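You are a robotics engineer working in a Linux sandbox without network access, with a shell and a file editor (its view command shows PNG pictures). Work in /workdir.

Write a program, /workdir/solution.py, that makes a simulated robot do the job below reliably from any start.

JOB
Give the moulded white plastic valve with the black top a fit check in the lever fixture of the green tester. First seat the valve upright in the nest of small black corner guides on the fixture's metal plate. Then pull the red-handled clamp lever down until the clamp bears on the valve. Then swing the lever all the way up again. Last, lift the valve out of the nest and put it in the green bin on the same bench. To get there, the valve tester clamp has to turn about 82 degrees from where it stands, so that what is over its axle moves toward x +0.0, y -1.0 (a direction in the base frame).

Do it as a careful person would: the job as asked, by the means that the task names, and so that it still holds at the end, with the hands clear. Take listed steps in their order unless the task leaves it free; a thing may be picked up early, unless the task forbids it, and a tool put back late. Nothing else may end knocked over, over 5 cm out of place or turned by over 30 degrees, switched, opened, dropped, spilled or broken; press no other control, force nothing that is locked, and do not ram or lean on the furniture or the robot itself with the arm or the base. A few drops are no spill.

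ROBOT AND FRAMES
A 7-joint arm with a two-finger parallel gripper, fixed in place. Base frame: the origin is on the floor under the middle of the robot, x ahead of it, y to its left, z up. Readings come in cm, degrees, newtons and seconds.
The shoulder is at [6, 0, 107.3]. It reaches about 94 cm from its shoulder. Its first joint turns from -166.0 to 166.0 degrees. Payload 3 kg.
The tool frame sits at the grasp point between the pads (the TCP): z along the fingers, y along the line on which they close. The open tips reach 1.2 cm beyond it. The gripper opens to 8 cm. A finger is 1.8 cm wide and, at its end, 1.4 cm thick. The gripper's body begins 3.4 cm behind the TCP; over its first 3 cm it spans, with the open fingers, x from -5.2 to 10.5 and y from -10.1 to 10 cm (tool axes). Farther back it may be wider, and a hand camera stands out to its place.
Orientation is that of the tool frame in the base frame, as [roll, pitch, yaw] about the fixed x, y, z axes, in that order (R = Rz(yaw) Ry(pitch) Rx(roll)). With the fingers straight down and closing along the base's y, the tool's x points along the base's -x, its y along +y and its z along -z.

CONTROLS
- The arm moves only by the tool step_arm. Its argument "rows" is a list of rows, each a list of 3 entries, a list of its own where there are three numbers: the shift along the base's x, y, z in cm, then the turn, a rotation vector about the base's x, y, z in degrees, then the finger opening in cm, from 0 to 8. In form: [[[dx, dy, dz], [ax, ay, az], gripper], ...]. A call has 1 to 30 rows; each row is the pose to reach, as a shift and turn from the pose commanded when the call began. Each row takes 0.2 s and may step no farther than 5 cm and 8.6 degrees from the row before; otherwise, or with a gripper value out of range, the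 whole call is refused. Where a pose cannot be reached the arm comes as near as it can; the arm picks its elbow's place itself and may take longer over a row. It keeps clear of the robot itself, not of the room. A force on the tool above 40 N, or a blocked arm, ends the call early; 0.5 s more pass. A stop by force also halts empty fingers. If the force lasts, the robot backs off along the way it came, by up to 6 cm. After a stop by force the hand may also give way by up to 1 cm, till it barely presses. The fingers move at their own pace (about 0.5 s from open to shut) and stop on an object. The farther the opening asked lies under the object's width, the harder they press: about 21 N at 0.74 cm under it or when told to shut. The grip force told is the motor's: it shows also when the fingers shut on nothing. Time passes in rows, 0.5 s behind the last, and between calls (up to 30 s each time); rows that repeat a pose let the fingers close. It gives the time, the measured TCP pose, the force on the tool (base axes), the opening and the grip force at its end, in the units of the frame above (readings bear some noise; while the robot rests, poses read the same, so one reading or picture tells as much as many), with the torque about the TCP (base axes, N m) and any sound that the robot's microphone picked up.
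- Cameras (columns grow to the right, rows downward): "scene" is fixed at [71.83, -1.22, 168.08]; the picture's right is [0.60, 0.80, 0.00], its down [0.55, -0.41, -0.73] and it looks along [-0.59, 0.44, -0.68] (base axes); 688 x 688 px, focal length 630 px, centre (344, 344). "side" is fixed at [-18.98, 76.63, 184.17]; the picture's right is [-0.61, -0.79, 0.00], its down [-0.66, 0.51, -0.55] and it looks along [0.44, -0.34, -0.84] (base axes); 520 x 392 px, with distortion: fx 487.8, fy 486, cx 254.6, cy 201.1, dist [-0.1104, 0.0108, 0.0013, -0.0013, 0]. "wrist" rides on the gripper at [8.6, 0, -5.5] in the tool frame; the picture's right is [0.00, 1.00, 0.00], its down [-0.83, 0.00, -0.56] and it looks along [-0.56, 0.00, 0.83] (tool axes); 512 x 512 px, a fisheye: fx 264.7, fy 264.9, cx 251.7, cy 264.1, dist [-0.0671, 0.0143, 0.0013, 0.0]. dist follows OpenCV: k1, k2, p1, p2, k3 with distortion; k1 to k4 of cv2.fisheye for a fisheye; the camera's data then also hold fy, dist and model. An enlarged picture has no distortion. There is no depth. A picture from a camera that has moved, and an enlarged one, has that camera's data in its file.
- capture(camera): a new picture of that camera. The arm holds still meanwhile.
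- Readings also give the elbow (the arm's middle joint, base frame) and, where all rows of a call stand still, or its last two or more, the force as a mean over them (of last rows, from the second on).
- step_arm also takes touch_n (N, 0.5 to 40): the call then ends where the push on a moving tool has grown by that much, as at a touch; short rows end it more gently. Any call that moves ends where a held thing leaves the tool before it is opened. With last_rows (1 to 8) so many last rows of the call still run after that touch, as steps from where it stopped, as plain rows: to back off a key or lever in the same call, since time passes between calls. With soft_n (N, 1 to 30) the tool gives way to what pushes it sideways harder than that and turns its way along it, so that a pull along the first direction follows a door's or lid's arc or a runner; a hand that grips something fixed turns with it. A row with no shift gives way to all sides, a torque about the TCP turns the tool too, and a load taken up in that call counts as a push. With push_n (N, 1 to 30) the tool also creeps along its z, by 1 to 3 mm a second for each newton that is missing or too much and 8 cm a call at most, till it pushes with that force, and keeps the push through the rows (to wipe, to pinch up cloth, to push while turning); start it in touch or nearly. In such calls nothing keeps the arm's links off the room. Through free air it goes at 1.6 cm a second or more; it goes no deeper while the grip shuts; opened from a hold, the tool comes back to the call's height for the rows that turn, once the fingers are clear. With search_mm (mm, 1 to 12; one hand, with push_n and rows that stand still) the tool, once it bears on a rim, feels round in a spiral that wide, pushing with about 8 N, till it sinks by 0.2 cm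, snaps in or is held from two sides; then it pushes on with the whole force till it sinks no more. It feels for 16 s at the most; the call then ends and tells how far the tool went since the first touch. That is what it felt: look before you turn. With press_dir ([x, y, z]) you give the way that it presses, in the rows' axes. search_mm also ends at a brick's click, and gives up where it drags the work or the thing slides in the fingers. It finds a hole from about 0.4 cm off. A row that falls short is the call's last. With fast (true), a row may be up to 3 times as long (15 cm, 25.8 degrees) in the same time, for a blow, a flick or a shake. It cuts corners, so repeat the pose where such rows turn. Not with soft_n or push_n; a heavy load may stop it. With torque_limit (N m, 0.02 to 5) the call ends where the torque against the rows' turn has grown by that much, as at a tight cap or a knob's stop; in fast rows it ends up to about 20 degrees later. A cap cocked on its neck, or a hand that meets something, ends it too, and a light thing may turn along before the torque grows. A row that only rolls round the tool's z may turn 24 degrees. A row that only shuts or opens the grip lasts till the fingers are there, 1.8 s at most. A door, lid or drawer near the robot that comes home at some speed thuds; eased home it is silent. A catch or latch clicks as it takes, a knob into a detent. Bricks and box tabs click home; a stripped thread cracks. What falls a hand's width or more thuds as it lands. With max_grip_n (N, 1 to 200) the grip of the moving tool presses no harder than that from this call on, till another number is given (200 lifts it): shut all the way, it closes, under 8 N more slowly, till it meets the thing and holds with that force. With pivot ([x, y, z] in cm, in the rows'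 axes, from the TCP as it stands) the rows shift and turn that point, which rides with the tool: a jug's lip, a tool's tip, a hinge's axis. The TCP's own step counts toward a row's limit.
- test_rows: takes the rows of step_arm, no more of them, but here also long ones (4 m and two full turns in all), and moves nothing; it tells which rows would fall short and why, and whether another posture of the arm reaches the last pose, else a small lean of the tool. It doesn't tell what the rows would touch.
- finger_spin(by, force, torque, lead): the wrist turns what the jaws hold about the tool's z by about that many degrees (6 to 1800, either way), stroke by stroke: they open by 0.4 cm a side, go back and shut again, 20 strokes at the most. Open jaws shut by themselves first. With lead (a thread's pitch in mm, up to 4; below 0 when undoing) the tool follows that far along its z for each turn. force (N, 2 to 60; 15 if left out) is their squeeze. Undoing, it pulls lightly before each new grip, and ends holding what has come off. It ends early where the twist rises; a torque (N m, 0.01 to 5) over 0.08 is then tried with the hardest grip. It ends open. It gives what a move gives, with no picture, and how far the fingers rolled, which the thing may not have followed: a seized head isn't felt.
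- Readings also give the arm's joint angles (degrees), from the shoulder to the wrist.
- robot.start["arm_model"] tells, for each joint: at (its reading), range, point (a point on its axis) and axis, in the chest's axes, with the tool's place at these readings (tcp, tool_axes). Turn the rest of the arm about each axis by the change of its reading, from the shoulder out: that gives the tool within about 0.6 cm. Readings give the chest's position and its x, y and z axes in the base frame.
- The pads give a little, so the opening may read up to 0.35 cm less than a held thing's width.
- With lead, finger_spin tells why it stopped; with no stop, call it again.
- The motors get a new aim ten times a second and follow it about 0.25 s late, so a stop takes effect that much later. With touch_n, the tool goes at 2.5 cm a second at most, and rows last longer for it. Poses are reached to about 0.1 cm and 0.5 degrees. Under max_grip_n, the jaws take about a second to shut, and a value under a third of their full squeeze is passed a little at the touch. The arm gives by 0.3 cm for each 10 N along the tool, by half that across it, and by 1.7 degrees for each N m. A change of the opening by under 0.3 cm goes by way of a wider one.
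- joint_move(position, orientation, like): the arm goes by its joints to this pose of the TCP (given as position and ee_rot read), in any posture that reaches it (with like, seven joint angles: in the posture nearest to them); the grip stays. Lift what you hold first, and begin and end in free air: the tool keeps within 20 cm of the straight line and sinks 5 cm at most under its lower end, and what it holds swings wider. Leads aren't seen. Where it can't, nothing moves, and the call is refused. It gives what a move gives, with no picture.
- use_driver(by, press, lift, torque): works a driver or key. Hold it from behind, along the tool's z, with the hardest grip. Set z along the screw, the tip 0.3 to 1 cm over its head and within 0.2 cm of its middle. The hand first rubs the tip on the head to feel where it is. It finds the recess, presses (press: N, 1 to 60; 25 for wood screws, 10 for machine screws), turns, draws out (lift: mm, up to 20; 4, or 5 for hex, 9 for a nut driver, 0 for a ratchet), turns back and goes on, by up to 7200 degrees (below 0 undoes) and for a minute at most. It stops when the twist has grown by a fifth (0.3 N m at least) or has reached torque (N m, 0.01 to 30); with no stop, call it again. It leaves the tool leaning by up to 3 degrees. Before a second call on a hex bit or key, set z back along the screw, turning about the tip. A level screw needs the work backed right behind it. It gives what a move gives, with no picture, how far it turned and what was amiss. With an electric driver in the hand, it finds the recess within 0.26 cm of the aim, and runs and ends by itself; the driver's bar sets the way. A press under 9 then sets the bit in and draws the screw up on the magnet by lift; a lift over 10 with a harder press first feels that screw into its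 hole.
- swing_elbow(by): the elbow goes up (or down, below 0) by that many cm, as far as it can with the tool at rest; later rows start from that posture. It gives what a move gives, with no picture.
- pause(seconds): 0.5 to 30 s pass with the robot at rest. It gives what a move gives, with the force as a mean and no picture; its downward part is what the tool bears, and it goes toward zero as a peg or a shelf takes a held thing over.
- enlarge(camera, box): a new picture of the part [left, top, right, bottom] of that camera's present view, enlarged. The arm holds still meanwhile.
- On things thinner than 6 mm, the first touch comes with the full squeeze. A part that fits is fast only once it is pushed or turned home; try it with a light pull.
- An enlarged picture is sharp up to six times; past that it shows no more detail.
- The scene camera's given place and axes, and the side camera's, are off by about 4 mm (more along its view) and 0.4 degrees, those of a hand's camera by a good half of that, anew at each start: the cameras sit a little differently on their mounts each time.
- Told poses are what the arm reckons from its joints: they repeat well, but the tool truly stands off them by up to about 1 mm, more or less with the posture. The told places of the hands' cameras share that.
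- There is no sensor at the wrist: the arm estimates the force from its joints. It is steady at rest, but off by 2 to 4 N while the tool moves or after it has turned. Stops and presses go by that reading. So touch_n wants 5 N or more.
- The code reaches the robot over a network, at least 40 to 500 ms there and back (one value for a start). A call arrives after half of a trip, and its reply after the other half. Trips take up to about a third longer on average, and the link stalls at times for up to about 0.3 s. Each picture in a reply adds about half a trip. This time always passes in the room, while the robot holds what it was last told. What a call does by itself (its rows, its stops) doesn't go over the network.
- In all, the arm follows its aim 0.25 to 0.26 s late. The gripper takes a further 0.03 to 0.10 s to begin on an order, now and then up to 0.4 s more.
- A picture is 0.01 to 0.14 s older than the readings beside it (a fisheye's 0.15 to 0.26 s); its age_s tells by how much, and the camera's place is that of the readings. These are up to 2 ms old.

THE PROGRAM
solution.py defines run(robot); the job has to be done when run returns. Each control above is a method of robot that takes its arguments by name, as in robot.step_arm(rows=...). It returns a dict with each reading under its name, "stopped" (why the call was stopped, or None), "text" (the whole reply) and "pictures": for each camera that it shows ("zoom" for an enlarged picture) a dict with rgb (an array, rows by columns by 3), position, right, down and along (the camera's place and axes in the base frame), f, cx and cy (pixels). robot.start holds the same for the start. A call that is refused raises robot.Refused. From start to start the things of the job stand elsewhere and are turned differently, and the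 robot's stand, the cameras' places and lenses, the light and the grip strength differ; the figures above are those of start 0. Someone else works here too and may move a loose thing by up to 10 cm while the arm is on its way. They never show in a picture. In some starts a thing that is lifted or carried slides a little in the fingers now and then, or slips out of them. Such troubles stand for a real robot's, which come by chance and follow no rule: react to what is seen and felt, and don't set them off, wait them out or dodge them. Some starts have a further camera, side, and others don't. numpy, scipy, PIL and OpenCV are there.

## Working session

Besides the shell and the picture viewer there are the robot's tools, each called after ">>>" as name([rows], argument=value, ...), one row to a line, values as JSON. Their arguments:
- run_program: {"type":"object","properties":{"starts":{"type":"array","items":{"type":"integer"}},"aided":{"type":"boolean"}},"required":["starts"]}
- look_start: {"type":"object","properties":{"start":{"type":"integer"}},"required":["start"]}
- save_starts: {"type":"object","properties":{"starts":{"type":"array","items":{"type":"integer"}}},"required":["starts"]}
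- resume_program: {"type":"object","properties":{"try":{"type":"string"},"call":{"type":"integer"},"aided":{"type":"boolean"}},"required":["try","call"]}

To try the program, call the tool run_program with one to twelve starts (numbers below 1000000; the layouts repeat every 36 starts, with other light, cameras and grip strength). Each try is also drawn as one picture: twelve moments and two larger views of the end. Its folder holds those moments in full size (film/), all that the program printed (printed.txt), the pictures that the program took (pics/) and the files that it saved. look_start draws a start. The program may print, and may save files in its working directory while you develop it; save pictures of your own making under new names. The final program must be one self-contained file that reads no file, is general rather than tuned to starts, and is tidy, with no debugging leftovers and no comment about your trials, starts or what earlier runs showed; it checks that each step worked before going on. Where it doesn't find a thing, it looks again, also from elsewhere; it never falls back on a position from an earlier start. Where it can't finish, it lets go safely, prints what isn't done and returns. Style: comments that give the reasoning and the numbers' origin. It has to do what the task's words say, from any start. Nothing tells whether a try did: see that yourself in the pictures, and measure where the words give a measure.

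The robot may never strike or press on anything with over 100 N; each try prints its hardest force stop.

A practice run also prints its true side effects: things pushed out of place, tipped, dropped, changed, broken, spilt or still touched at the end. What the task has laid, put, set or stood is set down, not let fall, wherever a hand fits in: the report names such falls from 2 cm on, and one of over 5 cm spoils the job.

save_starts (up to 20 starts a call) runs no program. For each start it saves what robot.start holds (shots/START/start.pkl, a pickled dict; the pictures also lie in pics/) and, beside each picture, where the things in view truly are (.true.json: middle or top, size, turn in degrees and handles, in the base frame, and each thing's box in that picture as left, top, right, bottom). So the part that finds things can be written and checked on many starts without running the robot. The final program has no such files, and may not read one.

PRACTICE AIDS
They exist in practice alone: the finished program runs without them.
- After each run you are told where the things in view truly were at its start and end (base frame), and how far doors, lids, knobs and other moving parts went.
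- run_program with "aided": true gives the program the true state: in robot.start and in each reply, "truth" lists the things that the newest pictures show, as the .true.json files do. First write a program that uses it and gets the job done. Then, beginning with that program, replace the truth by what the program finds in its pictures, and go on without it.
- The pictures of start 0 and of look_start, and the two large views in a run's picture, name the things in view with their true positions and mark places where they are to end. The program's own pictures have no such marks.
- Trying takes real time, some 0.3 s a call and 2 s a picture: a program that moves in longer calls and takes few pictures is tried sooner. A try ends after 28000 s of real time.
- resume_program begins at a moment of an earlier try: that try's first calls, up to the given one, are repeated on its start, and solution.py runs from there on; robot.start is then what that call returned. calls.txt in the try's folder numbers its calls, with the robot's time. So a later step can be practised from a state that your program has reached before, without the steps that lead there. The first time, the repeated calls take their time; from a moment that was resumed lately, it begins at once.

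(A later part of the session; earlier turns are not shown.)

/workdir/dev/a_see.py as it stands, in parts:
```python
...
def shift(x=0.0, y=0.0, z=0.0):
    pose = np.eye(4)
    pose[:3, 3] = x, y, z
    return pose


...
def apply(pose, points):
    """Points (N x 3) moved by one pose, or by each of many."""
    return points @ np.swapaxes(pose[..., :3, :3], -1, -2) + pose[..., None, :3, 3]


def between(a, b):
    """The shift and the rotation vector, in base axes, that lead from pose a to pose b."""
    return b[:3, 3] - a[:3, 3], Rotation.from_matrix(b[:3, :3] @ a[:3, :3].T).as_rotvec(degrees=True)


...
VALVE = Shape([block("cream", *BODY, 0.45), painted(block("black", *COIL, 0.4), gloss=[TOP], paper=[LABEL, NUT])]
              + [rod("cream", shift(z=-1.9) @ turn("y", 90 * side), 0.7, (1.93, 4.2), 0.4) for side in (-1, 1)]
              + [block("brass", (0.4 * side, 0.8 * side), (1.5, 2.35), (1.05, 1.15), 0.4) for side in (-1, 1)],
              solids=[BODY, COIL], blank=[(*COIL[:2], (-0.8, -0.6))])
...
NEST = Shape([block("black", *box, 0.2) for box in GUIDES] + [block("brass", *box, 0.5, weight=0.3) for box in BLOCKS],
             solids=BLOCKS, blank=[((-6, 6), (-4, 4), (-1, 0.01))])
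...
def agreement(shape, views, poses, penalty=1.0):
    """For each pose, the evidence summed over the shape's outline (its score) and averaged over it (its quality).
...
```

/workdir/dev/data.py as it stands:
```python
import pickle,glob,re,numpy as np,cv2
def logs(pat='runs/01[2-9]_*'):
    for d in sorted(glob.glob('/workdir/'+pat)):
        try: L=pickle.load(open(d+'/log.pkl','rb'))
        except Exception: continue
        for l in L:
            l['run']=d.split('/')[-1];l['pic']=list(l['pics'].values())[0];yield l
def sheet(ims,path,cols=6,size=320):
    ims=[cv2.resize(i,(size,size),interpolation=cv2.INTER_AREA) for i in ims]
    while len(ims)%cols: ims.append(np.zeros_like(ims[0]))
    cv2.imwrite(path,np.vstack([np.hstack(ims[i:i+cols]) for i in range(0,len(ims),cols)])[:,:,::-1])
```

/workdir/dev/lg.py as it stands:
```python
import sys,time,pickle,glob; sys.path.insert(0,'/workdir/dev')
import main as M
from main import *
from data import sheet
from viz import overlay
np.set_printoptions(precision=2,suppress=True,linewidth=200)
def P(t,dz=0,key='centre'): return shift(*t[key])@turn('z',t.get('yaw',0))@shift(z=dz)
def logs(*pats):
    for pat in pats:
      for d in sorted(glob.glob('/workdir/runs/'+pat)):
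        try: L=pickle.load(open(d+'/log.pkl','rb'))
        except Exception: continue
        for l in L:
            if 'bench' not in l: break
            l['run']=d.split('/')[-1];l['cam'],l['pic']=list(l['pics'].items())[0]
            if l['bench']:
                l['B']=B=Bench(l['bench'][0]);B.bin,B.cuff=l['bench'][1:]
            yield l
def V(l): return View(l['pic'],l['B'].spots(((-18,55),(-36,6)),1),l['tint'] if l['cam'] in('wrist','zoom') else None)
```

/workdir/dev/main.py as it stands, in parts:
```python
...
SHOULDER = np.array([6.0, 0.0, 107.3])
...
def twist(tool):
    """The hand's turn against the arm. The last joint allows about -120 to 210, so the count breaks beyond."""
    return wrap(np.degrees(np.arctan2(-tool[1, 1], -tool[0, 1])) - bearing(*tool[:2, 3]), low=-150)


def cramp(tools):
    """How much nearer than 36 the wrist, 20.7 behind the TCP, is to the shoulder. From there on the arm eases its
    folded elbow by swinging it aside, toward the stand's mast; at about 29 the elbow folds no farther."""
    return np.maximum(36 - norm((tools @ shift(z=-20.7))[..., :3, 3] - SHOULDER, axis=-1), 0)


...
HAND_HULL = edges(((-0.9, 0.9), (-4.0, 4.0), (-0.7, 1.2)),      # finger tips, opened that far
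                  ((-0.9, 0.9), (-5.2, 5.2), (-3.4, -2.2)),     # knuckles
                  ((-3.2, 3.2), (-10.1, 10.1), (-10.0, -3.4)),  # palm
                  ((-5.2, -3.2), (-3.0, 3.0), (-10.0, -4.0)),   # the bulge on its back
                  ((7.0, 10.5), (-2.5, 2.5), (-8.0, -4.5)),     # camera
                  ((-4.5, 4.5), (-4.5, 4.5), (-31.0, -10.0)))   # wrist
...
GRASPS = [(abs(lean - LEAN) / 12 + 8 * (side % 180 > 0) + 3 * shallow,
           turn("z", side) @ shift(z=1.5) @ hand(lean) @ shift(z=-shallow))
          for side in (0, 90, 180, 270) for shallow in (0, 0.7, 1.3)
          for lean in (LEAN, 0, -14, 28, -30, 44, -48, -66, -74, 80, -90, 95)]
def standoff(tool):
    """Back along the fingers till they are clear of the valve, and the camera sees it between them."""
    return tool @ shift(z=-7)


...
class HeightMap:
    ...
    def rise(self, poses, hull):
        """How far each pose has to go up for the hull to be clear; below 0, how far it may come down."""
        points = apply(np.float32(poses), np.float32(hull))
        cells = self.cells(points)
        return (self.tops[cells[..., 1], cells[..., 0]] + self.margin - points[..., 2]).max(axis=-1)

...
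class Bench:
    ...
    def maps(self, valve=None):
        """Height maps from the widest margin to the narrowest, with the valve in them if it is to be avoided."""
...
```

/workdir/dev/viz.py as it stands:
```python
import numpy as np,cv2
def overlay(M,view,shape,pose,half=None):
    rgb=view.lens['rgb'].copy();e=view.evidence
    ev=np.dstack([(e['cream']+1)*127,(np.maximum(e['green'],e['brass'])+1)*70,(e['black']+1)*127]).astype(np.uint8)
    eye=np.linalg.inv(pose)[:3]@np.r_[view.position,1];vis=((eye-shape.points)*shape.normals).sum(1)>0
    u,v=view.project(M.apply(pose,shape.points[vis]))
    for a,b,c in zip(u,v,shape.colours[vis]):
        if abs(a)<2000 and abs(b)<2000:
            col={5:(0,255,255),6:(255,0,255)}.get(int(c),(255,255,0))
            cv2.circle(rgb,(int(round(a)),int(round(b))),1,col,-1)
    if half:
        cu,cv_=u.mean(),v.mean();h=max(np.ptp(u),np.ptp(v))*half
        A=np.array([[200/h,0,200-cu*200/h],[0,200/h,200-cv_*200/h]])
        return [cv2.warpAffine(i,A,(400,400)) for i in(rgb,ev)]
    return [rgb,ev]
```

>>> run_program(starts=[11,14,1,18,19,20,22,23,27,30], aided=true)

```text
start 11: the program ran to its end; ended at 203 s after 106 calls; force stops 0; side effects: none; picture: runs/021_start11/film.png
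truly, at the start (base frame, cm): solenoid valve middle [28.7, 32.9, 88.3], turned 174.0 degrees; valve tester nest top [20.0, 68.0, 87.0], turned 0.0 degrees; valve tester clamp middle [20.0, 74.5, 106.8], turned to 85.0 degrees (shut -3.0, open 85.0); parts bin middle [53.0, 42.2, 88.0], turned -72.0 degrees; hose cuff middle [14.8, 43.0, 87.7], turned 90.0 degrees
truly, at the end (base frame, cm): solenoid valve middle [52.8, 42.2, 88.6], turned 148.0 degrees; valve tester nest top [20.0, 68.0, 87.0], turned 0.0 degrees; valve tester clamp middle [20.0, 74.5, 106.8], turned to 85.0 degrees (shut -3.0, open 85.0); parts bin middle [53.0, 42.2, 88.0], turned -72.0 degrees; valve tester start button middle [52.3, 60.4, 95.0], slid to -0.0 (shut 0.0, open 0.4); valve tester air dial middle [44.5, 59.9, 95.0], turned to 0.0 degrees (shut 0.0, open 120.0); valve tester power switch middle [36.7, 59.9, 95.0], turned to 90.0 degrees (shut 0.0, open 90.0)
truly, parts that move: valve tester clamp turns from -3 (shut) to 85 (open) degrees: 85 at the start, -0.7 to 85 on the way, 85 at the end; valve tester power switch turns from 0 (shut) to 90 (open) degrees: 90 at the start, 90 to 90 on the way, 90 at the end; valve tester air dial turns from 0 (shut) to 120 (open) degrees: 0 at the start, 0 to 0 on the way, 0 at the end; valve tester left sealing cup slides from 0 (shut) to 26 (open) mm: -0 at the start, -0 to -0 on the way, -0 at the end; valve tester right sealing cup slides from 0 (shut) to 26 (open) mm: -0 at the start, -0 to -0 on the way, -0 at the end; valve tester start button slides from 0 (shut) to 4 (open) mm: -0 at the start, -0 to -0 on the way, -0 at the end; valve bench top drawer slides from 0 (shut) to 382 (open) mm: 0 at the start, 0 to 0 on the way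, 0 at the end; valve bench middle drawer slides from 0 (shut) to 382 (open) mm: 0 at the start, 0 to 0 on the way, 0 at the end
   99 SHORT [ 91.   6. -14. 128.  16.  25. -27.]  [-0.   0.5  0.6]
  145 valve [-0.33, -0.33, -0.32] None 
  145 pick False 5.20 [ 88.  23. -10. 104.  11.  40. -21.] 0.00
  154 grasp ('side 180 lean 0 at [0.  0.  1.5]', 13) 54

start 14: the program ran to its end; ended at 24 s after 9 calls; force stops 0; side effects: none; picture: runs/021_start14/film.png
truly, at the start (base frame, cm): solenoid valve middle [17.3, 29.1, 88.3], turned 15.0 degrees; valve tester nest top [20.0, 63.0, 87.0], turned 0.0 degrees; valve tester clamp middle [20.0, 69.5, 106.8], turned to 85.0 degrees (shut -3.0, open 85.0); parts bin middle [56.3, 43.6, 88.0], turned 57.0 degrees
truly, at the end (base frame, cm): solenoid valve middle [17.3, 29.1, 88.3], turned 15.0 degrees; valve tester nest top [20.0, 63.0, 87.0], turned 0.0 degrees; valve tester clamp middle [20.0, 69.5, 106.8], turned to 85.0 degrees (shut -3.0, open 85.0); parts bin middle [56.3, 43.6, 88.0], turned 57.0 degrees; valve tester start button middle [52.3, 55.4, 95.0], slid to -0.0 (shut 0.0, open 0.4); valve tester air dial middle [44.5, 54.9, 95.0], turned to 0.0 degrees (shut 0.0, open 120.0); valve tester power switch middle [36.7, 54.9, 95.0], turned to 90.0 degrees (shut 0.0, open 90.0)
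truly, parts that move: valve tester clamp turns from -3 (shut) to 85 (open) degrees: 85 at the start, 85 to 85 on the way, 85 at the end; valve tester power switch turns from 0 (shut) to 90 (open) degrees: 90 at the start, 90 to 90 on the way, 90 at the end; valve tester air dial turns from 0 (shut) to 120 (open) degrees: 0 at the start, 0 to 0 on the way, 0 at the end; valve tester left sealing cup slides from 0 (shut) to 26 (open) mm: -0 at the start, -0 to -0 on the way, -0 at the end; valve tester start button slides from 0 (shut) to 4 (open) mm: -0 at the start, -0 to -0 on the way, -0 at the end; valve tester right sealing cup slides from 0 (shut) to 26 (open) mm: -0 at the start, -0 to -0 on the way, -0 at the end
Stopped: the nest is not to be seen. Not done: seat the valve in the nest; pull the clamp down on it; swing the lever up; put the valve in the bin.

start 1: the program ran to its end; ended at 231 s after 118 calls; force stops 0; side effects: none; picture: runs/021_start1/film.png
truly, at the start (base frame, cm): solenoid valve middle [24.0, 29.7, 88.3], turned 29.0 degrees; valve tester nest top [20.0, 63.0, 87.0], turned 0.0 degrees; valve tester clamp middle [20.0, 69.5, 106.8], turned to 85.0 degrees (shut -3.0, open 85.0); parts bin middle [68.7, 43.9, 88.0], turned -123.0 degrees
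truly, at the end (base frame, cm): solenoid valve middle [30.2, 38.2, 86.7], turned -22.0 degrees; valve tester nest top [20.0, 63.0, 87.0], turned 0.0 degrees; valve tester clamp middle [20.0, 69.5, 106.8], turned to 85.0 degrees (shut -3.0, open 85.0); parts bin middle [68.7, 43.9, 88.0], turned -123.0 degrees; hose cuff middle [17.7, 38.0, 87.7], turned 90.0 degrees; valve tester power switch middle [36.7, 54.9, 95.0], turned to 90.0 degrees (shut 0.0, open 90.0); valve tester left sealing cup middle [13.0, 63.0, 88.7], slid to -0.0 (shut 0.0, open 2.6); valve tester right sealing cup middle [27.0, 63.0, 88.7], slid to -0.0 (shut 0.0, open 2.6); valve tester air dial middle [44.5, 54.9, 95.0], turned to 0.0 degrees (shut 0.0, open 120.0); valve tester start button middle [52.3, 55.4, 95.0], slid to -0.0 (shut 0.0, open 0.4)
truly, parts that move: valve tester clamp turns from -3 (shut) to 85 (open) degrees: 85 at the start, -0.7 to 85 on the way, 85 at the end; valve tester power switch turns from 0 (shut) to 90 (open) degrees: 90 at the start, 90 to 90 on the way, 90 at the end; valve tester air dial turns from 0 (shut) to 120 (open) degrees: 0 at the start, 0 to 0 on the way, 0 at the end; valve tester right sealing cup slides from 0 (shut) to 26 (open) mm: -0 at the start, -0 to -0 on the way, -0 at the end; valve tester start button slides from 0 (shut) to 4 (open) mm: -0 at the start, -0 to -0 on the way, -0 at the end; valve tester left sealing cup slides from 0 (shut) to 26 (open) mm: -0 at the start, -0 to -0 on the way, -0 at the end; valve bench top drawer slides from 0 (shut) to 382 (open) mm: 0 at the start, 0 to 0 on the way, 0 at the end; valve bench middle drawer slides from 0 (shut) to 382 (open) mm: 0 at the start, 0 to 0 on the way, 0 at the end
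   20 loose [0.81, 0.81, 0.77, 0.77] bin [ 48.  -19.4  -2. ] yaw -123 tilt 0 err [-1. -1.] -0 cuff [ -2.2 -25. ] MOVED
  168 STOP stopped in row 10: the held thing left the tool; the command [38.1 41.3 94.2]
  168 carry False 0.00 [ 18.4 -21.1   7.2] ya [-0.8 -1.2 -1.6]
  175 valve [0.65, 0.66] [ 10.1 -24.7  -0.4] yaw -21 tilt 90 err [-0.4 -0.4] 1 ttilt 90
  175 grasp False 54
  175 grasp False 120
  181 valve [0.7, 0.71] [  9.9 -24.7  -0.4] yaw -23 tilt 90 err [-0.6 -0.5] -1 ttilt 90
  181 grasp False 54
  181 grasp False 120
  186 valve [0.76, 0.77] [ 10.1 -24.7  -0.4] yaw -22 tilt 90 err [-0.4 -0.5] -0 ttilt 90
  186 grasp False 54
  186 grasp False 120
  191 valve [0.68, 0.68] [  9.9 -24.7  -0.4] yaw -23 tilt 90 err [-0.6 -0.5] -1 ttilt 90
  191 grasp False 54
  191 grasp False 120
  196 valve [0.61, 0.63] [ 10.1 -24.7  -0.4] yaw -22 tilt 90 err [-0.4 -0.5] -1 ttilt 90
  196 grasp False 54
  196 grasp False 120
  201 valve [0.73, 0.74] [  9.9 -24.7  -0.4] yaw -23 tilt 90 err [-0.6 -0.5] -1 ttilt 90
  201 grasp False 54
  201 grasp False 120
  206 valve [0.62, 0.64] [ 10.1 -24.7  -0.4] yaw -21 tilt 90 err [-0.4 -0.5] 1 ttilt 90
  206 grasp False 54
  206 grasp False 120
  211 valve [0.66, 0.67] [  9.9 -24.7  -0.4] yaw -23 tilt 90 err [-0.6 -0.5] -1 ttilt 90
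  211 grasp False 54
  211 grasp False 120
  216 valve [0.67, 0.67] [ 10.1 -24.7  -0.4] yaw -21 tilt 90 err [-0.4 -0.4] 1 ttilt 90
  216 grasp False 54
  216 grasp False 120
  221 valve [0.72, 0.72] [  9.9 -24.7  -0.4] yaw -22 tilt 90 err [-0.6 -0.5] -1 ttilt 90
  221 grasp False 54
  221 grasp False 120
  226 valve [0.61, 0.59] [ 10.1 -24.7  -0.4] yaw -21 tilt 90 err [-0.4 -0.5] 1 ttilt 90
  226 grasp False 54
  226 grasp False 120
  231 valve [0.72, 0.72] [  9.9 -24.7  -0.4] yaw -23 tilt 90 err [-0.6 -0.5] -1 ttilt 90
Stopped: the hand cannot take the valve, or cannot get it to its place. Not done: put the valve in the bin.

start 18: the program ran to its end; ended at 193 s after 109 calls; force stops 0; side effects: none; picture: runs/021_start18/film.png
truly, at the start (base frame, cm): solenoid valve middle [9.7, 38.9, 88.3], turned -122.0 degrees; valve tester nest top [20.0, 63.0, 87.0], turned 0.0 degrees; valve tester clamp middle [20.0, 69.5, 106.8], turned to 85.0 degrees (shut -3.0, open 85.0); parts bin middle [37.7, 36.7, 88.0], turned 164.0 degrees; valve tester power switch middle [36.7, 54.9, 95.0], turned to 90.0 degrees (shut 0.0, open 90.0); water strainer middle [33.4, 82.2, 148.5], turned -3.0 degrees
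truly, at the end (base frame, cm): solenoid valve middle [37.5, 36.6, 88.6], turned 164.0 degrees; valve tester nest top [20.0, 63.0, 87.0], turned 0.0 degrees; valve tester clamp middle [20.0, 69.5, 106.8], turned to 85.0 degrees (shut -3.0, open 85.0); parts bin middle [37.7, 36.7, 88.0], turned 164.0 degrees; valve tester power switch middle [36.7, 54.9, 95.0], turned to 90.0 degrees (shut 0.0, open 90.0); valve tester air dial middle [44.5, 54.9, 95.0], turned to 0.0 degrees (shut 0.0, open 120.0); valve tester start button middle [52.3, 55.4, 95.0], slid to -0.0 (shut 0.0, open 0.4); valve tester right sealing cup middle [27.0, 63.0, 88.7], slid to -0.0 (shut 0.0, open 2.6); hose cuff middle [2.6, 38.0, 87.7], turned 90.0 degrees; valve tester left sealing cup middle [13.0, 63.0, 88.7], slid to -0.0 (shut 0.0, open 2.6)
truly, parts that move: valve tester clamp turns from -3 (shut) to 85 (open) degrees: 85 at the start, -0.7 to 85 on the way, 85 at the end; valve tester power switch turns from 0 (shut) to 90 (open) degrees: 90 at the start, 90 to 90 on the way, 90 at the end; valve tester air dial turns from 0 (shut) to 120 (open) degrees: 0 at the start, 0 to 0 on the way, 0 at the end; valve tester right sealing cup slides from 0 (shut) to 26 (open) mm: -0 at the start, -0 to -0 on the way, -0 at the end; valve tester start button slides from 0 (shut) to 4 (open) mm: -0 at the start, -0 to -0 on the way, -0 at the end; valve tester left sealing cup slides from 0 (shut) to 26 (open) mm: -0 at the start, -0 to -0 on the way, -0 at the end; valve bench top drawer slides from 0 (shut) to 382 (open) mm: 0 at the start, 0 to 0 on the way, 0 at the end; valve bench middle drawer slides from 0 (shut) to 382 (open) mm: 0 at the start, 0 to 0 on the way, 0 at the end
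   19 valve [0.27, 0.27, 0.27] None 
   30 pick False 5.21 [101. -24. -24. 161.   7.  36. -74.] 0.00
   46 STOP stopped in row 10: the held thing left the tool; the command [17.3 46.2 93.8]
   46 carry False 0.00 [ -2.5 -16.7   6.8] ya [-1.8 -0.9 -0.1]
  190 valve [0.27, 0.28] None

start 19: the program ran to its end; ended at 233 s after 125 calls; force stops 0; side effects: none; picture: runs/021_start19/film.png
truly, at the start (base frame, cm): solenoid valve middle [18.0, 29.2, 88.3], turned -19.0 degrees; valve tester nest top [20.0, 63.0, 87.0], turned 0.0 degrees; valve tester clamp middle [20.0, 69.5, 106.8], turned to 85.0 degrees (shut -3.0, open 85.0); parts bin middle [60.1, 43.1, 88.0], turned -40.0 degrees; hose cuff middle [6.0, 33.7, 87.7], turned 90.0 degrees
truly, at the end (base frame, cm): solenoid valve middle [60.5, 43.4, 88.6], turned -41.0 degrees; valve tester nest top [20.0, 63.0, 87.0], turned 0.0 degrees; valve tester clamp middle [20.0, 69.5, 106.8], turned to 85.0 degrees (shut -3.0, open 85.0); parts bin middle [60.1, 43.1, 88.0], turned -40.0 degrees; valve tester start button middle [52.3, 55.4, 95.0], slid to -0.0 (shut 0.0, open 0.4); valve tester air dial middle [44.5, 54.9, 95.0], turned to 0.0 degrees (shut 0.0, open 120.0); valve tester power switch middle [36.7, 54.9, 95.0], turned to 90.0 degrees (shut 0.0, open 90.0)
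truly, parts that move: valve tester clamp turns from -3 (shut) to 85 (open) degrees: 85 at the start, -0.6 to 85 on the way, 85 at the end; valve tester power switch turns from 0 (shut) to 90 (open) degrees: 90 at the start, 90 to 90 on the way, 90 at the end; valve tester air dial turns from 0 (shut) to 120 (open) degrees: 0 at the start, 0 to 0 on the way, 0 at the end; valve tester right sealing cup slides from 0 (shut) to 26 (open) mm: -0 at the start, -0 to -0 on the way, -0 at the end; valve tester left sealing cup slides from 0 (shut) to 26 (open) mm: -0 at the start, -0 to -0 on the way, -0 at the end; valve tester start button slides from 0 (shut) to 4 (open) mm: -0 at the start, -0 to -0 on the way, -0 at the end; valve bench top drawer slides from 0 (shut) to 382 (open) mm: 0 at the start, 0 to 0 on the way, 0 at the end; valve bench middle drawer slides from 0 (shut) to 382 (open) mm: 0 at the start, 0 to 0 on the way, 0 at the end
   52 STOP stopped in row 10: the held thing left the tool; the command [10.3 45.5 94. ]
   52 carry False 0.00 [ -9.6 -17.4   7. ] ya [-1.1 -0.4  0.2]

start 20: the program ran to its end; ended at 187 s after 97 calls; force stops 0; side effects: none; picture: runs/021_start20/film.png
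truly, at the start (base frame, cm): solenoid valve middle [20.6, 35.7, 88.3], turned -16.0 degrees; valve tester nest top [20.0, 63.0, 87.0], turned 0.0 degrees; valve tester clamp middle [20.0, 69.5, 106.8], turned to 85.0 degrees (shut -3.0, open 85.0); parts bin middle [42.4, 41.2, 88.0], turned -85.0 degrees; valve tester power switch middle [36.7, 54.9, 95.0], turned to 90.0 degrees (shut 0.0, open 90.0)
truly, at the end (base frame, cm): solenoid valve middle [42.1, 41.1, 88.6], turned -25.0 degrees; valve tester nest top [20.0, 63.0, 87.0], turned 0.0 degrees; valve tester clamp middle [20.0, 69.5, 106.8], turned to 85.0 degrees (shut -3.0, open 85.0); parts bin middle [42.4, 41.2, 88.0], turned -85.0 degrees; valve tester start button middle [52.3, 55.4, 95.0], slid to -0.0 (shut 0.0, open 0.4); valve tester air dial middle [44.5, 54.9, 95.0], turned to 0.0 degrees (shut 0.0, open 120.0); valve tester power switch middle [36.7, 54.9, 95.0], turned to 90.0 degrees (shut 0.0, open 90.0); valve tester right sealing cup middle [27.0, 63.0, 88.7], slid to -0.0 (shut 0.0, open 2.6)
truly, parts that move: valve tester clamp turns from -3 (shut) to 85 (open) degrees: 85 at the start, -0.7 to 85 on the way, 85 at the end; valve tester power switch turns from 0 (shut) to 90 (open) degrees: 90 at the start, 90 to 90 on the way, 90 at the end; valve tester air dial turns from 0 (shut) to 120 (open) degrees: 0 at the start, 0 to 0 on the way, 0 at the end; valve tester right sealing cup slides from 0 (shut) to 26 (open) mm: -0 at the start, -0 to -0 on the way, -0 at the end; valve tester start button slides from 0 (shut) to 4 (open) mm: -0 at the start, -0 to -0 on the way, -0 at the end; valve tester left sealing cup slides from 0 (shut) to 26 (open) mm: -0 at the start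, -0 to -0 on the way, -0 at the end; valve bench top drawer slides from 0 (shut) to 382 (open) mm: 0 at the start, 0 to 0 on the way, 0 at the end; valve bench middle drawer slides from 0 (shut) to 382 (open) mm: 0 at the start, 0 to 0 on the way, 0 at the end

start 22: the program ran to its end; ended at 172 s after 101 calls; force stops 0; side effects: none; picture: runs/021_start22/film.png
truly, at the start (base frame, cm): solenoid valve middle [33.2, 36.2, 88.3], turned -155.0 degrees; valve tester nest top [25.0, 63.0, 87.0], turned 0.0 degrees; valve tester clamp middle [25.0, 69.5, 106.8], turned to 85.0 degrees (shut -3.0, open 85.0); parts bin middle [51.5, 42.9, 88.0], turned -169.0 degrees
truly, at the end (base frame, cm): solenoid valve middle [51.4, 42.8, 88.6], turned 130.0 degrees; valve tester nest top [25.0, 63.0, 87.0], turned 0.0 degrees; valve tester clamp middle [25.0, 69.5, 106.8], turned to 85.0 degrees (shut -3.0, open 85.0); parts bin middle [51.5, 42.9, 88.0], turned -169.0 degrees; valve tester start button middle [57.3, 55.4, 95.0], slid to -0.0 (shut 0.0, open 0.4); valve tester air dial middle [49.5, 54.9, 95.0], turned to 0.0 degrees (shut 0.0, open 120.0); valve tester power switch middle [41.7, 54.9, 95.0], turned to 90.0 degrees (shut 0.0, open 90.0); hose cuff middle [22.7, 38.0, 87.7], turned 90.0 degrees; valve tester right sealing cup middle [32.0, 63.0, 88.7], slid to -0.0 (shut 0.0, open 2.6)
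truly, parts that move: valve tester clamp turns from -3 (shut) to 85 (open) degrees: 85 at the start, -0.7 to 85 on the way, 85 at the end; valve tester power switch turns from 0 (shut) to 90 (open) degrees: 90 at the start, 90 to 90 on the way, 90 at the end; valve tester air dial turns from 0 (shut) to 120 (open) degrees: 0 at the start, 0 to 0 on the way, 0 at the end; valve tester right sealing cup slides from 0 (shut) to 26 (open) mm: -0 at the start, -0 to -0 on the way, -0 at the end; valve tester start button slides from 0 (shut) to 4 (open) mm: -0 at the start, -0 to -0 on the way, -0 at the end; valve tester left sealing cup slides from 0 (shut) to 26 (open) mm: -0 at the start, -0 to -0 on the way, -0 at the end; valve bench top drawer slides from 0 (shut) to 382 (open) mm: 0 at the start, 0 to 0 on the way, 0 at the end; valve bench middle drawer slides from 0 (shut) to 382 (open) mm: 0 at the start, 0 to 0 on the way, 0 at the end
   20 loose [0.87, 0.87, 0.72, 0.72] bin [ 25.8 -19.8  -2. ] yaw -169 tilt 0 err [-0.8  0. ] -0 cuff [ -2.3 -24.8] MOVED

start 23: the program ran to its end; ended at 173 s after 99 calls; force stops 0; side effects: none; picture: runs/021_start23/film.png
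truly, at the start (base frame, cm): solenoid valve middle [11.0, 45.9, 88.3], turned 113.0 degrees; valve tester nest top [44.6, 58.7, 87.0], turned -45.0 degrees; valve tester clamp middle [49.1, 63.2, 106.8], turned to 85.0 degrees (shut -3.0, open 85.0); parts bin middle [32.5, 35.7, 88.0], turned -32.0 degrees; valve tester air dial middle [56.2, 35.6, 95.0], turned to 0.0 degrees (shut 0.0, open 120.0); valve tester start button middle [62.0, 30.5, 95.0], slid to -0.0 (shut 0.0, open 0.4)
truly, at the end (base frame, cm): solenoid valve middle [32.3, 35.4, 88.6], turned 146.0 degrees; valve tester nest top [44.6, 58.7, 87.0], turned -45.0 degrees; valve tester clamp middle [49.1, 63.2, 106.8], turned to 85.0 degrees (shut -3.0, open 85.0); parts bin middle [32.5, 35.7, 88.0], turned -32.0 degrees; valve tester power switch middle [50.6, 41.1, 95.0], turned to 90.0 degrees (shut 0.0, open 90.0); valve tester air dial middle [56.2, 35.6, 95.0], turned to 0.0 degrees (shut 0.0, open 120.0); valve tester start button middle [62.0, 30.5, 95.0], slid to -0.0 (shut 0.0, open 0.4); valve tester right sealing cup middle [49.5, 53.7, 88.7], slid to -0.0 (shut 0.0, open 2.6); valve tester left sealing cup middle [39.6, 63.6, 88.7], slid to -0.0 (shut 0.0, open 2.6); hose cuff middle [14.5, 53.4, 87.7], turned 45.0 degrees
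truly, parts that move: valve tester clamp turns from -3 (shut) to 85 (open) degrees: 85 at the start, -0.7 to 85 on the way, 85 at the end; valve tester air dial turns from 0 (shut) to 120 (open) degrees: 0 at the start, 0 to 0 on the way, 0 at the end; valve tester start button slides from 0 (shut) to 4 (open) mm: -0 at the start, -0 to -0 on the way, -0 at the end; valve tester power switch turns from 0 (shut) to 90 (open) degrees: 90 at the start, 90 to 90 on the way, 90 at the end; valve tester right sealing cup slides from 0 (shut) to 26 (open) mm: -0 at the start, -0 to -0 on the way, -0 at the end; valve tester left sealing cup slides from 0 (shut) to 26 (open) mm: -0 at the start, -0 to -0 on the way, -0 at the end; valve bench top drawer slides from 0 (shut) to 382 (open) mm: 0 at the start, 0 to 0 on the way, 0 at the end; valve bench middle drawer slides from 0 (shut) to 382 (open) mm: 0 at the start, 0 to 0 on the way, 0 at the end
   31 pick False 5.18 [ 26. -20.  65. 148.  10.  35.  58.] 0.00

start 27: the program ran to its end; ended at 223 s after 102 calls; force stops 0; side effects: none; picture: runs/021_start27/film.png
truly, at the start (base frame, cm): solenoid valve middle [45.5, 6.6, 88.3], turned 74.0 degrees; valve tester nest top [65.8, 30.4, 87.0], turned -45.0 degrees; valve tester clamp middle [70.3, 35.0, 106.8], turned to 85.0 degrees (shut -3.0, open 85.0); parts bin middle [78.6, -16.8, 88.0], turned 140.0 degrees
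truly, at the end (base frame, cm): solenoid valve middle [64.3, 27.2, 90.3], turned 134.0 degrees; valve tester nest top [65.8, 30.4, 87.0], turned -45.0 degrees; valve tester clamp middle [70.3, 35.0, 106.8], turned to 85.0 degrees (shut -3.0, open 85.0); parts bin middle [78.6, -16.8, 88.0], turned 140.0 degrees; hose cuff middle [43.5, 17.3, 87.7], turned 45.0 degrees; valve tester power switch middle [71.8, 12.9, 95.0], turned to 90.0 degrees (shut 0.0, open 90.0); valve tester left sealing cup middle [60.8, 35.3, 88.7], slid to -0.0 (shut 0.0, open 2.6); valve tester right sealing cup middle [70.7, 25.5, 88.7], slid to -0.0 (shut 0.0, open 2.6); valve tester air dial middle [77.4, 7.3, 95.0], turned to 0.0 degrees (shut 0.0, open 120.0); valve tester start button middle [83.2, 2.2, 95.0], slid to -0.0 (shut 0.0, open 0.4)
truly, parts that move: valve tester clamp turns from -3 (shut) to 85 (open) degrees: 85 at the start, -0.7 to 85 on the way, 85 at the end; valve tester power switch turns from 0 (shut) to 90 (open) degrees: 90 at the start, 90 to 90 on the way, 90 at the end; valve tester air dial turns from 0 (shut) to 120 (open) degrees: 0 at the start, 0 to 0 on the way, 0 at the end; valve tester right sealing cup slides from 0 (shut) to 26 (open) mm: -0 at the start, -0 to -0 on the way, -0 at the end; valve tester start button slides from 0 (shut) to 4 (open) mm: -0 at the start, -0 to -0 on the way, -0 at the end; valve tester left sealing cup slides from 0 (shut) to 26 (open) mm: -0 at the start, -0 to -0 on the way, -0 at the end; valve bench top drawer slides from 0 (shut) to 382 (open) mm: 0 at the start, 0 to 0 on the way, 0 at the end; valve bench middle drawer slides from 0 (shut) to 382 (open) mm: 0 at the start, 0 to 0 on the way, 0 at the end
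  100 SHORT [ -6.   2.  29. 133.  18.  24. -37.]  [0.2 0.2 0.8]
  158 pick False 5.17 [ -2.  20.  30. 112.  -7.  38. -16.] 0.00
  164 grasp False 54
  164 grasp False 120
  171 grasp False 54
  171 grasp False 120
  176 grasp False 54
  176 grasp False 120
  182 grasp False 54
  182 grasp False 120
  187 grasp False 54
  187 grasp False 120
  192 grasp False 54
  192 grasp False 120
  197 grasp False 54
  197 grasp False 120
  202 grasp False 54
  202 grasp False 120
  208 grasp False 54
  208 grasp False 120
  213 grasp False 54
  213 grasp False 120
  218 grasp False 54
  218 grasp False 120
Stopped: the hand cannot take the valve, or cannot get it to its place. Not done: put the valve in the bin.

start 30: the program ran to its end; ended at 200 s after 104 calls; force stops 0; side effects: none; picture: runs/021_start30/film.png
truly, at the start (base frame, cm): solenoid valve middle [39.3, -3.9, 88.3], turned -126.0 degrees; valve tester nest top [63.0, -20.0, 87.0], turned -90.0 degrees; valve tester clamp middle [69.5, -20.0, 106.8], turned to 85.0 degrees (shut -3.0, open 85.0); parts bin middle [41.7, -53.3, 88.0], turned -75.0 degrees
truly, at the end (base frame, cm): solenoid valve middle [41.6, -53.0, 88.6], turned 44.0 degrees; valve tester nest top [63.0, -20.0, 87.0], turned -90.0 degrees; valve tester clamp middle [69.5, -20.0, 106.8], turned to 85.0 degrees (shut -3.0, open 85.0); parts bin middle [41.7, -53.3, 88.0], turned -75.0 degrees; valve tester start button middle [55.4, -52.3, 95.0], slid to -0.0 (shut 0.0, open 0.4); valve tester air dial middle [54.9, -44.5, 95.0], turned to 0.0 degrees (shut 0.0, open 120.0); valve tester power switch middle [54.9, -36.7, 95.0], turned to 90.0 degrees (shut 0.0, open 90.0); valve tester right sealing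 cup middle [63.0, -27.0, 88.7], slid to -0.0 (shut 0.0, open 2.6)
truly, parts that move: valve tester clamp turns from -3 (shut) to 85 (open) degrees: 85 at the start, -0.7 to 85 on the way, 85 at the end; valve tester power switch turns from 0 (shut) to 90 (open) degrees: 90 at the start, 90 to 90 on the way, 90 at the end; valve tester air dial turns from 0 (shut) to 120 (open) degrees: 0 at the start, 0 to 0 on the way, 0 at the end; valve tester right sealing cup slides from 0 (shut) to 26 (open) mm: -0 at the start, -0 to -0 on the way, -0 at the end; valve tester start button slides from 0 (shut) to 4 (open) mm: -0 at the start, -0 to -0 on the way, -0 at the end; valve tester left sealing cup slides from 0 (shut) to 26 (open) mm: -0 at the start, -0 to -0 on the way, -0 at the end; valve bench top drawer slides from 0 (shut) to 382 (open) mm: 0 at the start, 0 to 0 on the way, 0 at the end; solder station heat knob turns from 0 (shut) to 270 (open) degrees: 0 at the start, 0 to 0 on the way, 0 at the end
   21 loose [0.89, 0.89, 0.87, 0.87] bin [ 33.4 -21.2  -2. ] yaw 15 tilt 0 err [0.2 0. ] -0 cuff [-13.7 -31.4] MOVED
  110 SHORT [-15.  -8.  -8. 145.  20.  23. -40.]  [ 0.4 -0.   0.7]
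```

```bash
cd /workdir; cut -c1-150 runs/021_start14/trace.txt; echo == 1; grep -A4 -m1 "175 valve" runs/021_start1/trace.txt | cut -c1-150; grep -c short runs/021_start1/trace.txt; grep "loose" runs/021_start1/trace.txt | tail -1; echo == 27; grep -A8 -m1 " 158 valve" runs/021_start27/trace.txt | cut -c1-150; grep -B2 -m1 "pick False" runs/021_start23/trace.txt | cut -c1-150;  grep -B7 -m1 "pick False" runs/021_start18/trace.txt | cut -c1-150; grep -h " nest " runs/021*/trace.txt | awk '{printf "%s ",$3}'
```

```text
   10 loose [0.93, 0.93, 0.87, 0.87] bin [ 36.8 -18.8  -2. ] yaw 59 tilt 0 err [0.2 0.3] 1 cuff [-13.9 -29.4] 
   10 joints [ 95. -20. -28. 119.  -9.  78. -18.]
   10 nest [0.19] err [0.2 0.6] -1
   15 loose [0.9, 0.9, 0.82, 0.82] bin [ 37.2 -18.8  -2. ] yaw 59 tilt 0 err [0.7 0.3] 0 cuff [-13.8 -29.3] 
   15 joints [ 96. -31. -18. 142. -10.  68.  -5.]
   15 nest [0.1] err [0.2 0.6] -1
   24 loose [0.99, 0.99, 0.77, 0.77] bin [ 36.5 -18.9  -2. ] yaw 59 tilt 0 err [-0.   0.2] 1 cuff [-14.8 -29.3] 
   24 joints [ 84.   6. -48. 101.   5.  74. -53.]
   24 nest [-0.22] err [0.2 0.6] -1
   24 cpu 7.41
== 1
  175 valve [0.65, 0.66] [ 10.1 -24.7  -0.4] yaw -21 tilt 90 err [-0.4 -0.4] 1 ttilt 90
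  175 grasp False 54
  175 grasp False 120
  181 valve [0.7, 0.71] [  9.9 -24.7  -0.4] yaw -23 tilt 90 err [-0.6 -0.5] -1 ttilt 90
  181 grasp False 54
0
  175 loose [0.81, 0.81, 0.77, 0.77] bin [ 47.9 -19.4  -2. ] yaw -122 tilt 0 err [-1.1 -1. ] 0 cuff [ -2.2 -24.9] 
== 27
   21 grasp ('side 180 lean 14 at [0.  0.  1.5]', -60) 2
   31 valve [0.26, 0.8, 0.8, 0.79] [ -7.6 -31.5   1.3] yaw 157 tilt 0 err [ 0.7 -0.2] 2
   31 pick False 5.18 [ 26. -20.  65. 148.  10.  35.  58.] 0.00
   14 nest [0.68] err [-0.1 -0.1] -0
   19 loose [0.97, 0.97, 0.99, 0.99] bin [ 17.7 -26.2  -2. ] yaw 164 tilt 0 err [-0.2 -0.1] -0 cuff [-17.8 -25.2] 
   19 joints [ 78. -18. -14. 120.  -4.  78. -24.]
   19 valve [0.27, 0.27, 0.27] None 
   19 valve [0.82, 0.81] [-10.4 -24.2   1.3] yaw -122 tilt 0 err [-0.3 -0.2] -0
   19 grasp ('side 180 lean 14 at [0.  0.  1.5]', 63) 2
   30 valve [0.11, 0.85, 0.84, 0.85] [ -5.3 -27.9   1.3] yaw -126 tilt 0 err [-0.6  0.4] 3
   30 pick False 5.21 [101. -24. -24. 161.   7.  36. -74.] 0.00
[0.46] [0.62] [0.25] [0.59] [0.19] [0.1] [-0.22] [0.5] [0.68] [0.5] [0.62] [0.58] [0.73] [0.45] [0.55] [0.49] [0.69] [0.56] [0.71] [0.57] [0.7] 
```

```bash
cd /workdir/dev && cat > e16.py <<'E'
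from lg import *
ims=[]
for l in logs('021_start14'):
    if len(ims)<2:
        v=V(l);G=P(l['T']['valve tester nest'],0,'top');print(l['tag'],l['cam'],l['clock'],agreement(NEST,[v],[G]).ravel(),between(G,l['B'].nest))
        ims+=overlay(M,v,NEST,G,.8)
for run,t in(('021_start1',175),('021_start27',158),('021_start18',19)):
    l=[l for l in logs(run) if l['tag']=='sight_valve' and round(l['clock'])==t][0]
    ims+=overlay(M,V(l),VALVE,P(l['T']['solenoid valve'])@shift(z=500))
sheet(ims,'/workdir/o.png',4,330)
E
python e16.py
```

```text
survey wrist 9.9 [0.   0.02] (array([0.2 , 0.57, 0.  ]), array([ 0.  ,  0.  , -1.35]))Traceback (most recent call last):
  File "/workdir/dev/e16.py", line 8, in <module>
    l=[l for l in logs(run) if l['tag']=='sight_valve' and round(l['clock'])==t][0]
      ~~~~~~~~~~~~~~~~~~~~~~~~~~~~~~~~~~~~~~~~~~~~~~~~~~~~~~~~~~~~~~~~~~~~~~~~~~^^^
IndexError: list index out of range
```

View /workdir/o.png

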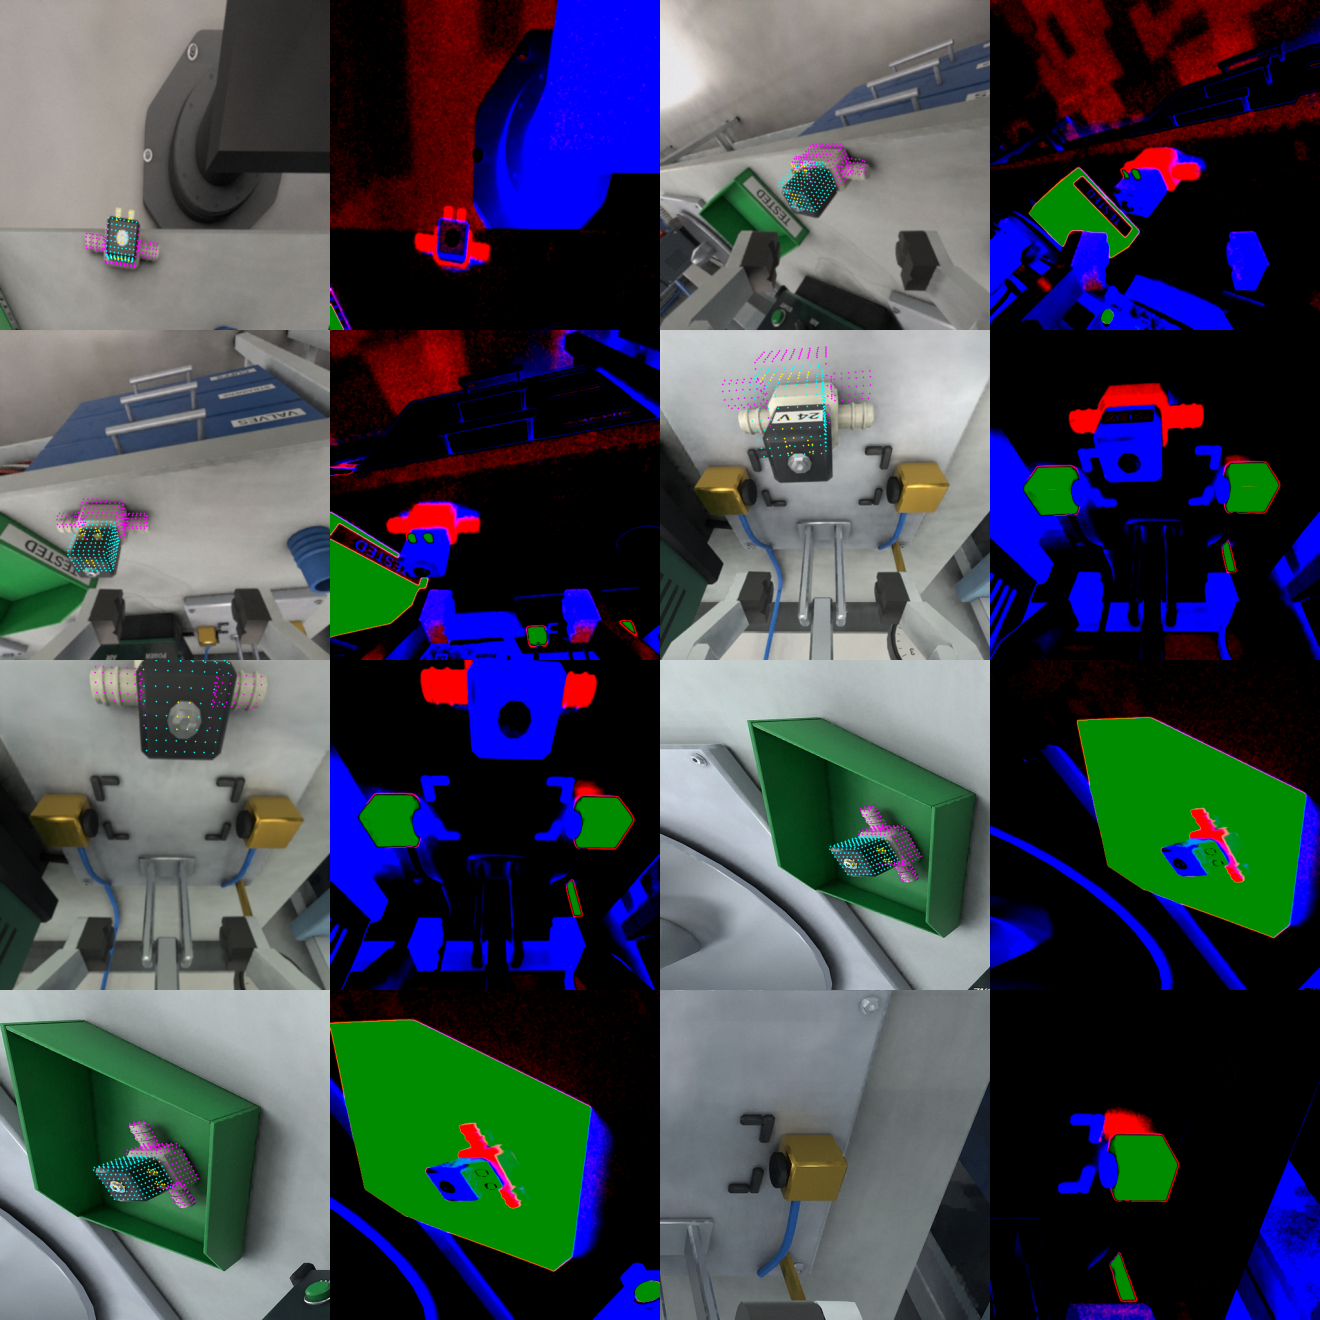

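```bash
cd /workdir/dev && rm -f ../o.png; cat > e17.py <<'E'
from lg import *
for run in('021_start1','021_start27','021_start11'):
    L=[l for l in logs(run) if l['valve'] is not None and l['clock']>140]
    l=L[-1] if run!='021_start11' else L[1];B=l['B'];v=l['valve'];maps=B.maps();loc=inv(B.nest)@v
    print(run,loc[:3,3],'top dir',loc[:3,2],'cuff',(inv(B.nest)@B.cuff)[:2,3],'shoulder',apply(inv(B.nest),SHOULDER[None])[0])
    if run=='021_start11': continue
    keys=[(s,sh,le) for s in(0,90,180,270) for sh in(0,.7,1.3) for le in(14,0,-14,28,-30,44,-48,-66,-74,80,-90,95)]
    for k,(c,g) in zip(keys,GRASPS):
        p=v@g;poses=np.array([p,p@shift(z=-3),standoff(p)]);r=maps[-1].rise(poses,HAND_HULL).max()
        if r<(0.3 if run=='021_start1' else 4) and k[1]!=.7: print('  ',k,'rise %.1f cramp %.1f twist %.0f'%(r,cramp(poses).max(),twist(p)))
E
python e17.py; sed -n 1,30p kin.py | cut -c1-200
```

```text
021_start1 [ 10.1  -24.72  -0.37] top dir [-0.36 -0.93  0.  ] cuff [ -2.16 -24.94] shoulder [-13.55 -62.53  20.3 ]
   (0, 1.3, -90) rise -0.4 cramp 0.0 twist 12
   (180, 1.3, 80) rise 0.2 cramp 0.0 twist 192
   (180, 1.3, 95) rise -0.5 cramp 0.0 twist 192
021_start27 [ 1.   -3.17  3.3 ] top dir [0. 0. 1.] cuff [ -6.78 -25.24] shoulder [-20.78 -63.91  20.3 ]
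021_start11 [-0.52 -9.04  3.3 ] top dir [0. 0. 1.] cuff [ -5.57 -25.4 ] shoulder [-14.31 -68.54  20.3 ]
import sys; sys.path.insert(0,'/workdir/dev'); sys.path.insert(0,'/workdir')
from base import *
import pickle
def chain(st,q):
    m=st['arm_model'];R=np.eye(3);t=np.zeros(3);P=[]
    C=np.array(st['chest axes']).T;o=np.array(st['chest position'])
    for a,p,ax,x in zip(m['at'],m['point'],m['axis'],q):
        Q=Rot.from_rotvec(unit(ax)*(x-a),degrees=True).as_matrix();p=np.array(p)
        P.append(C@(R@p+t)+o)
        t=t+R@(p-Q@p);R=R@Q
    return np.array(P),C@(R@m['tcp']+t)+o,C@R@np.array(m['tool_axes']).T
if __name__=='__main__':
  for i in range(100):
    st=pickle.load(open(f'shots/{i}/start.pkl','rb'));q=st['joint angles']
    if q[4]>8:
        P,p,R=chain(st,q);print(i,np.round(q).astype(int).tolist(),'j3',P[2].round(0),'elbow',P[3].round(0),'wrist',P[4].round(0),'tcp',p.round(0))
```

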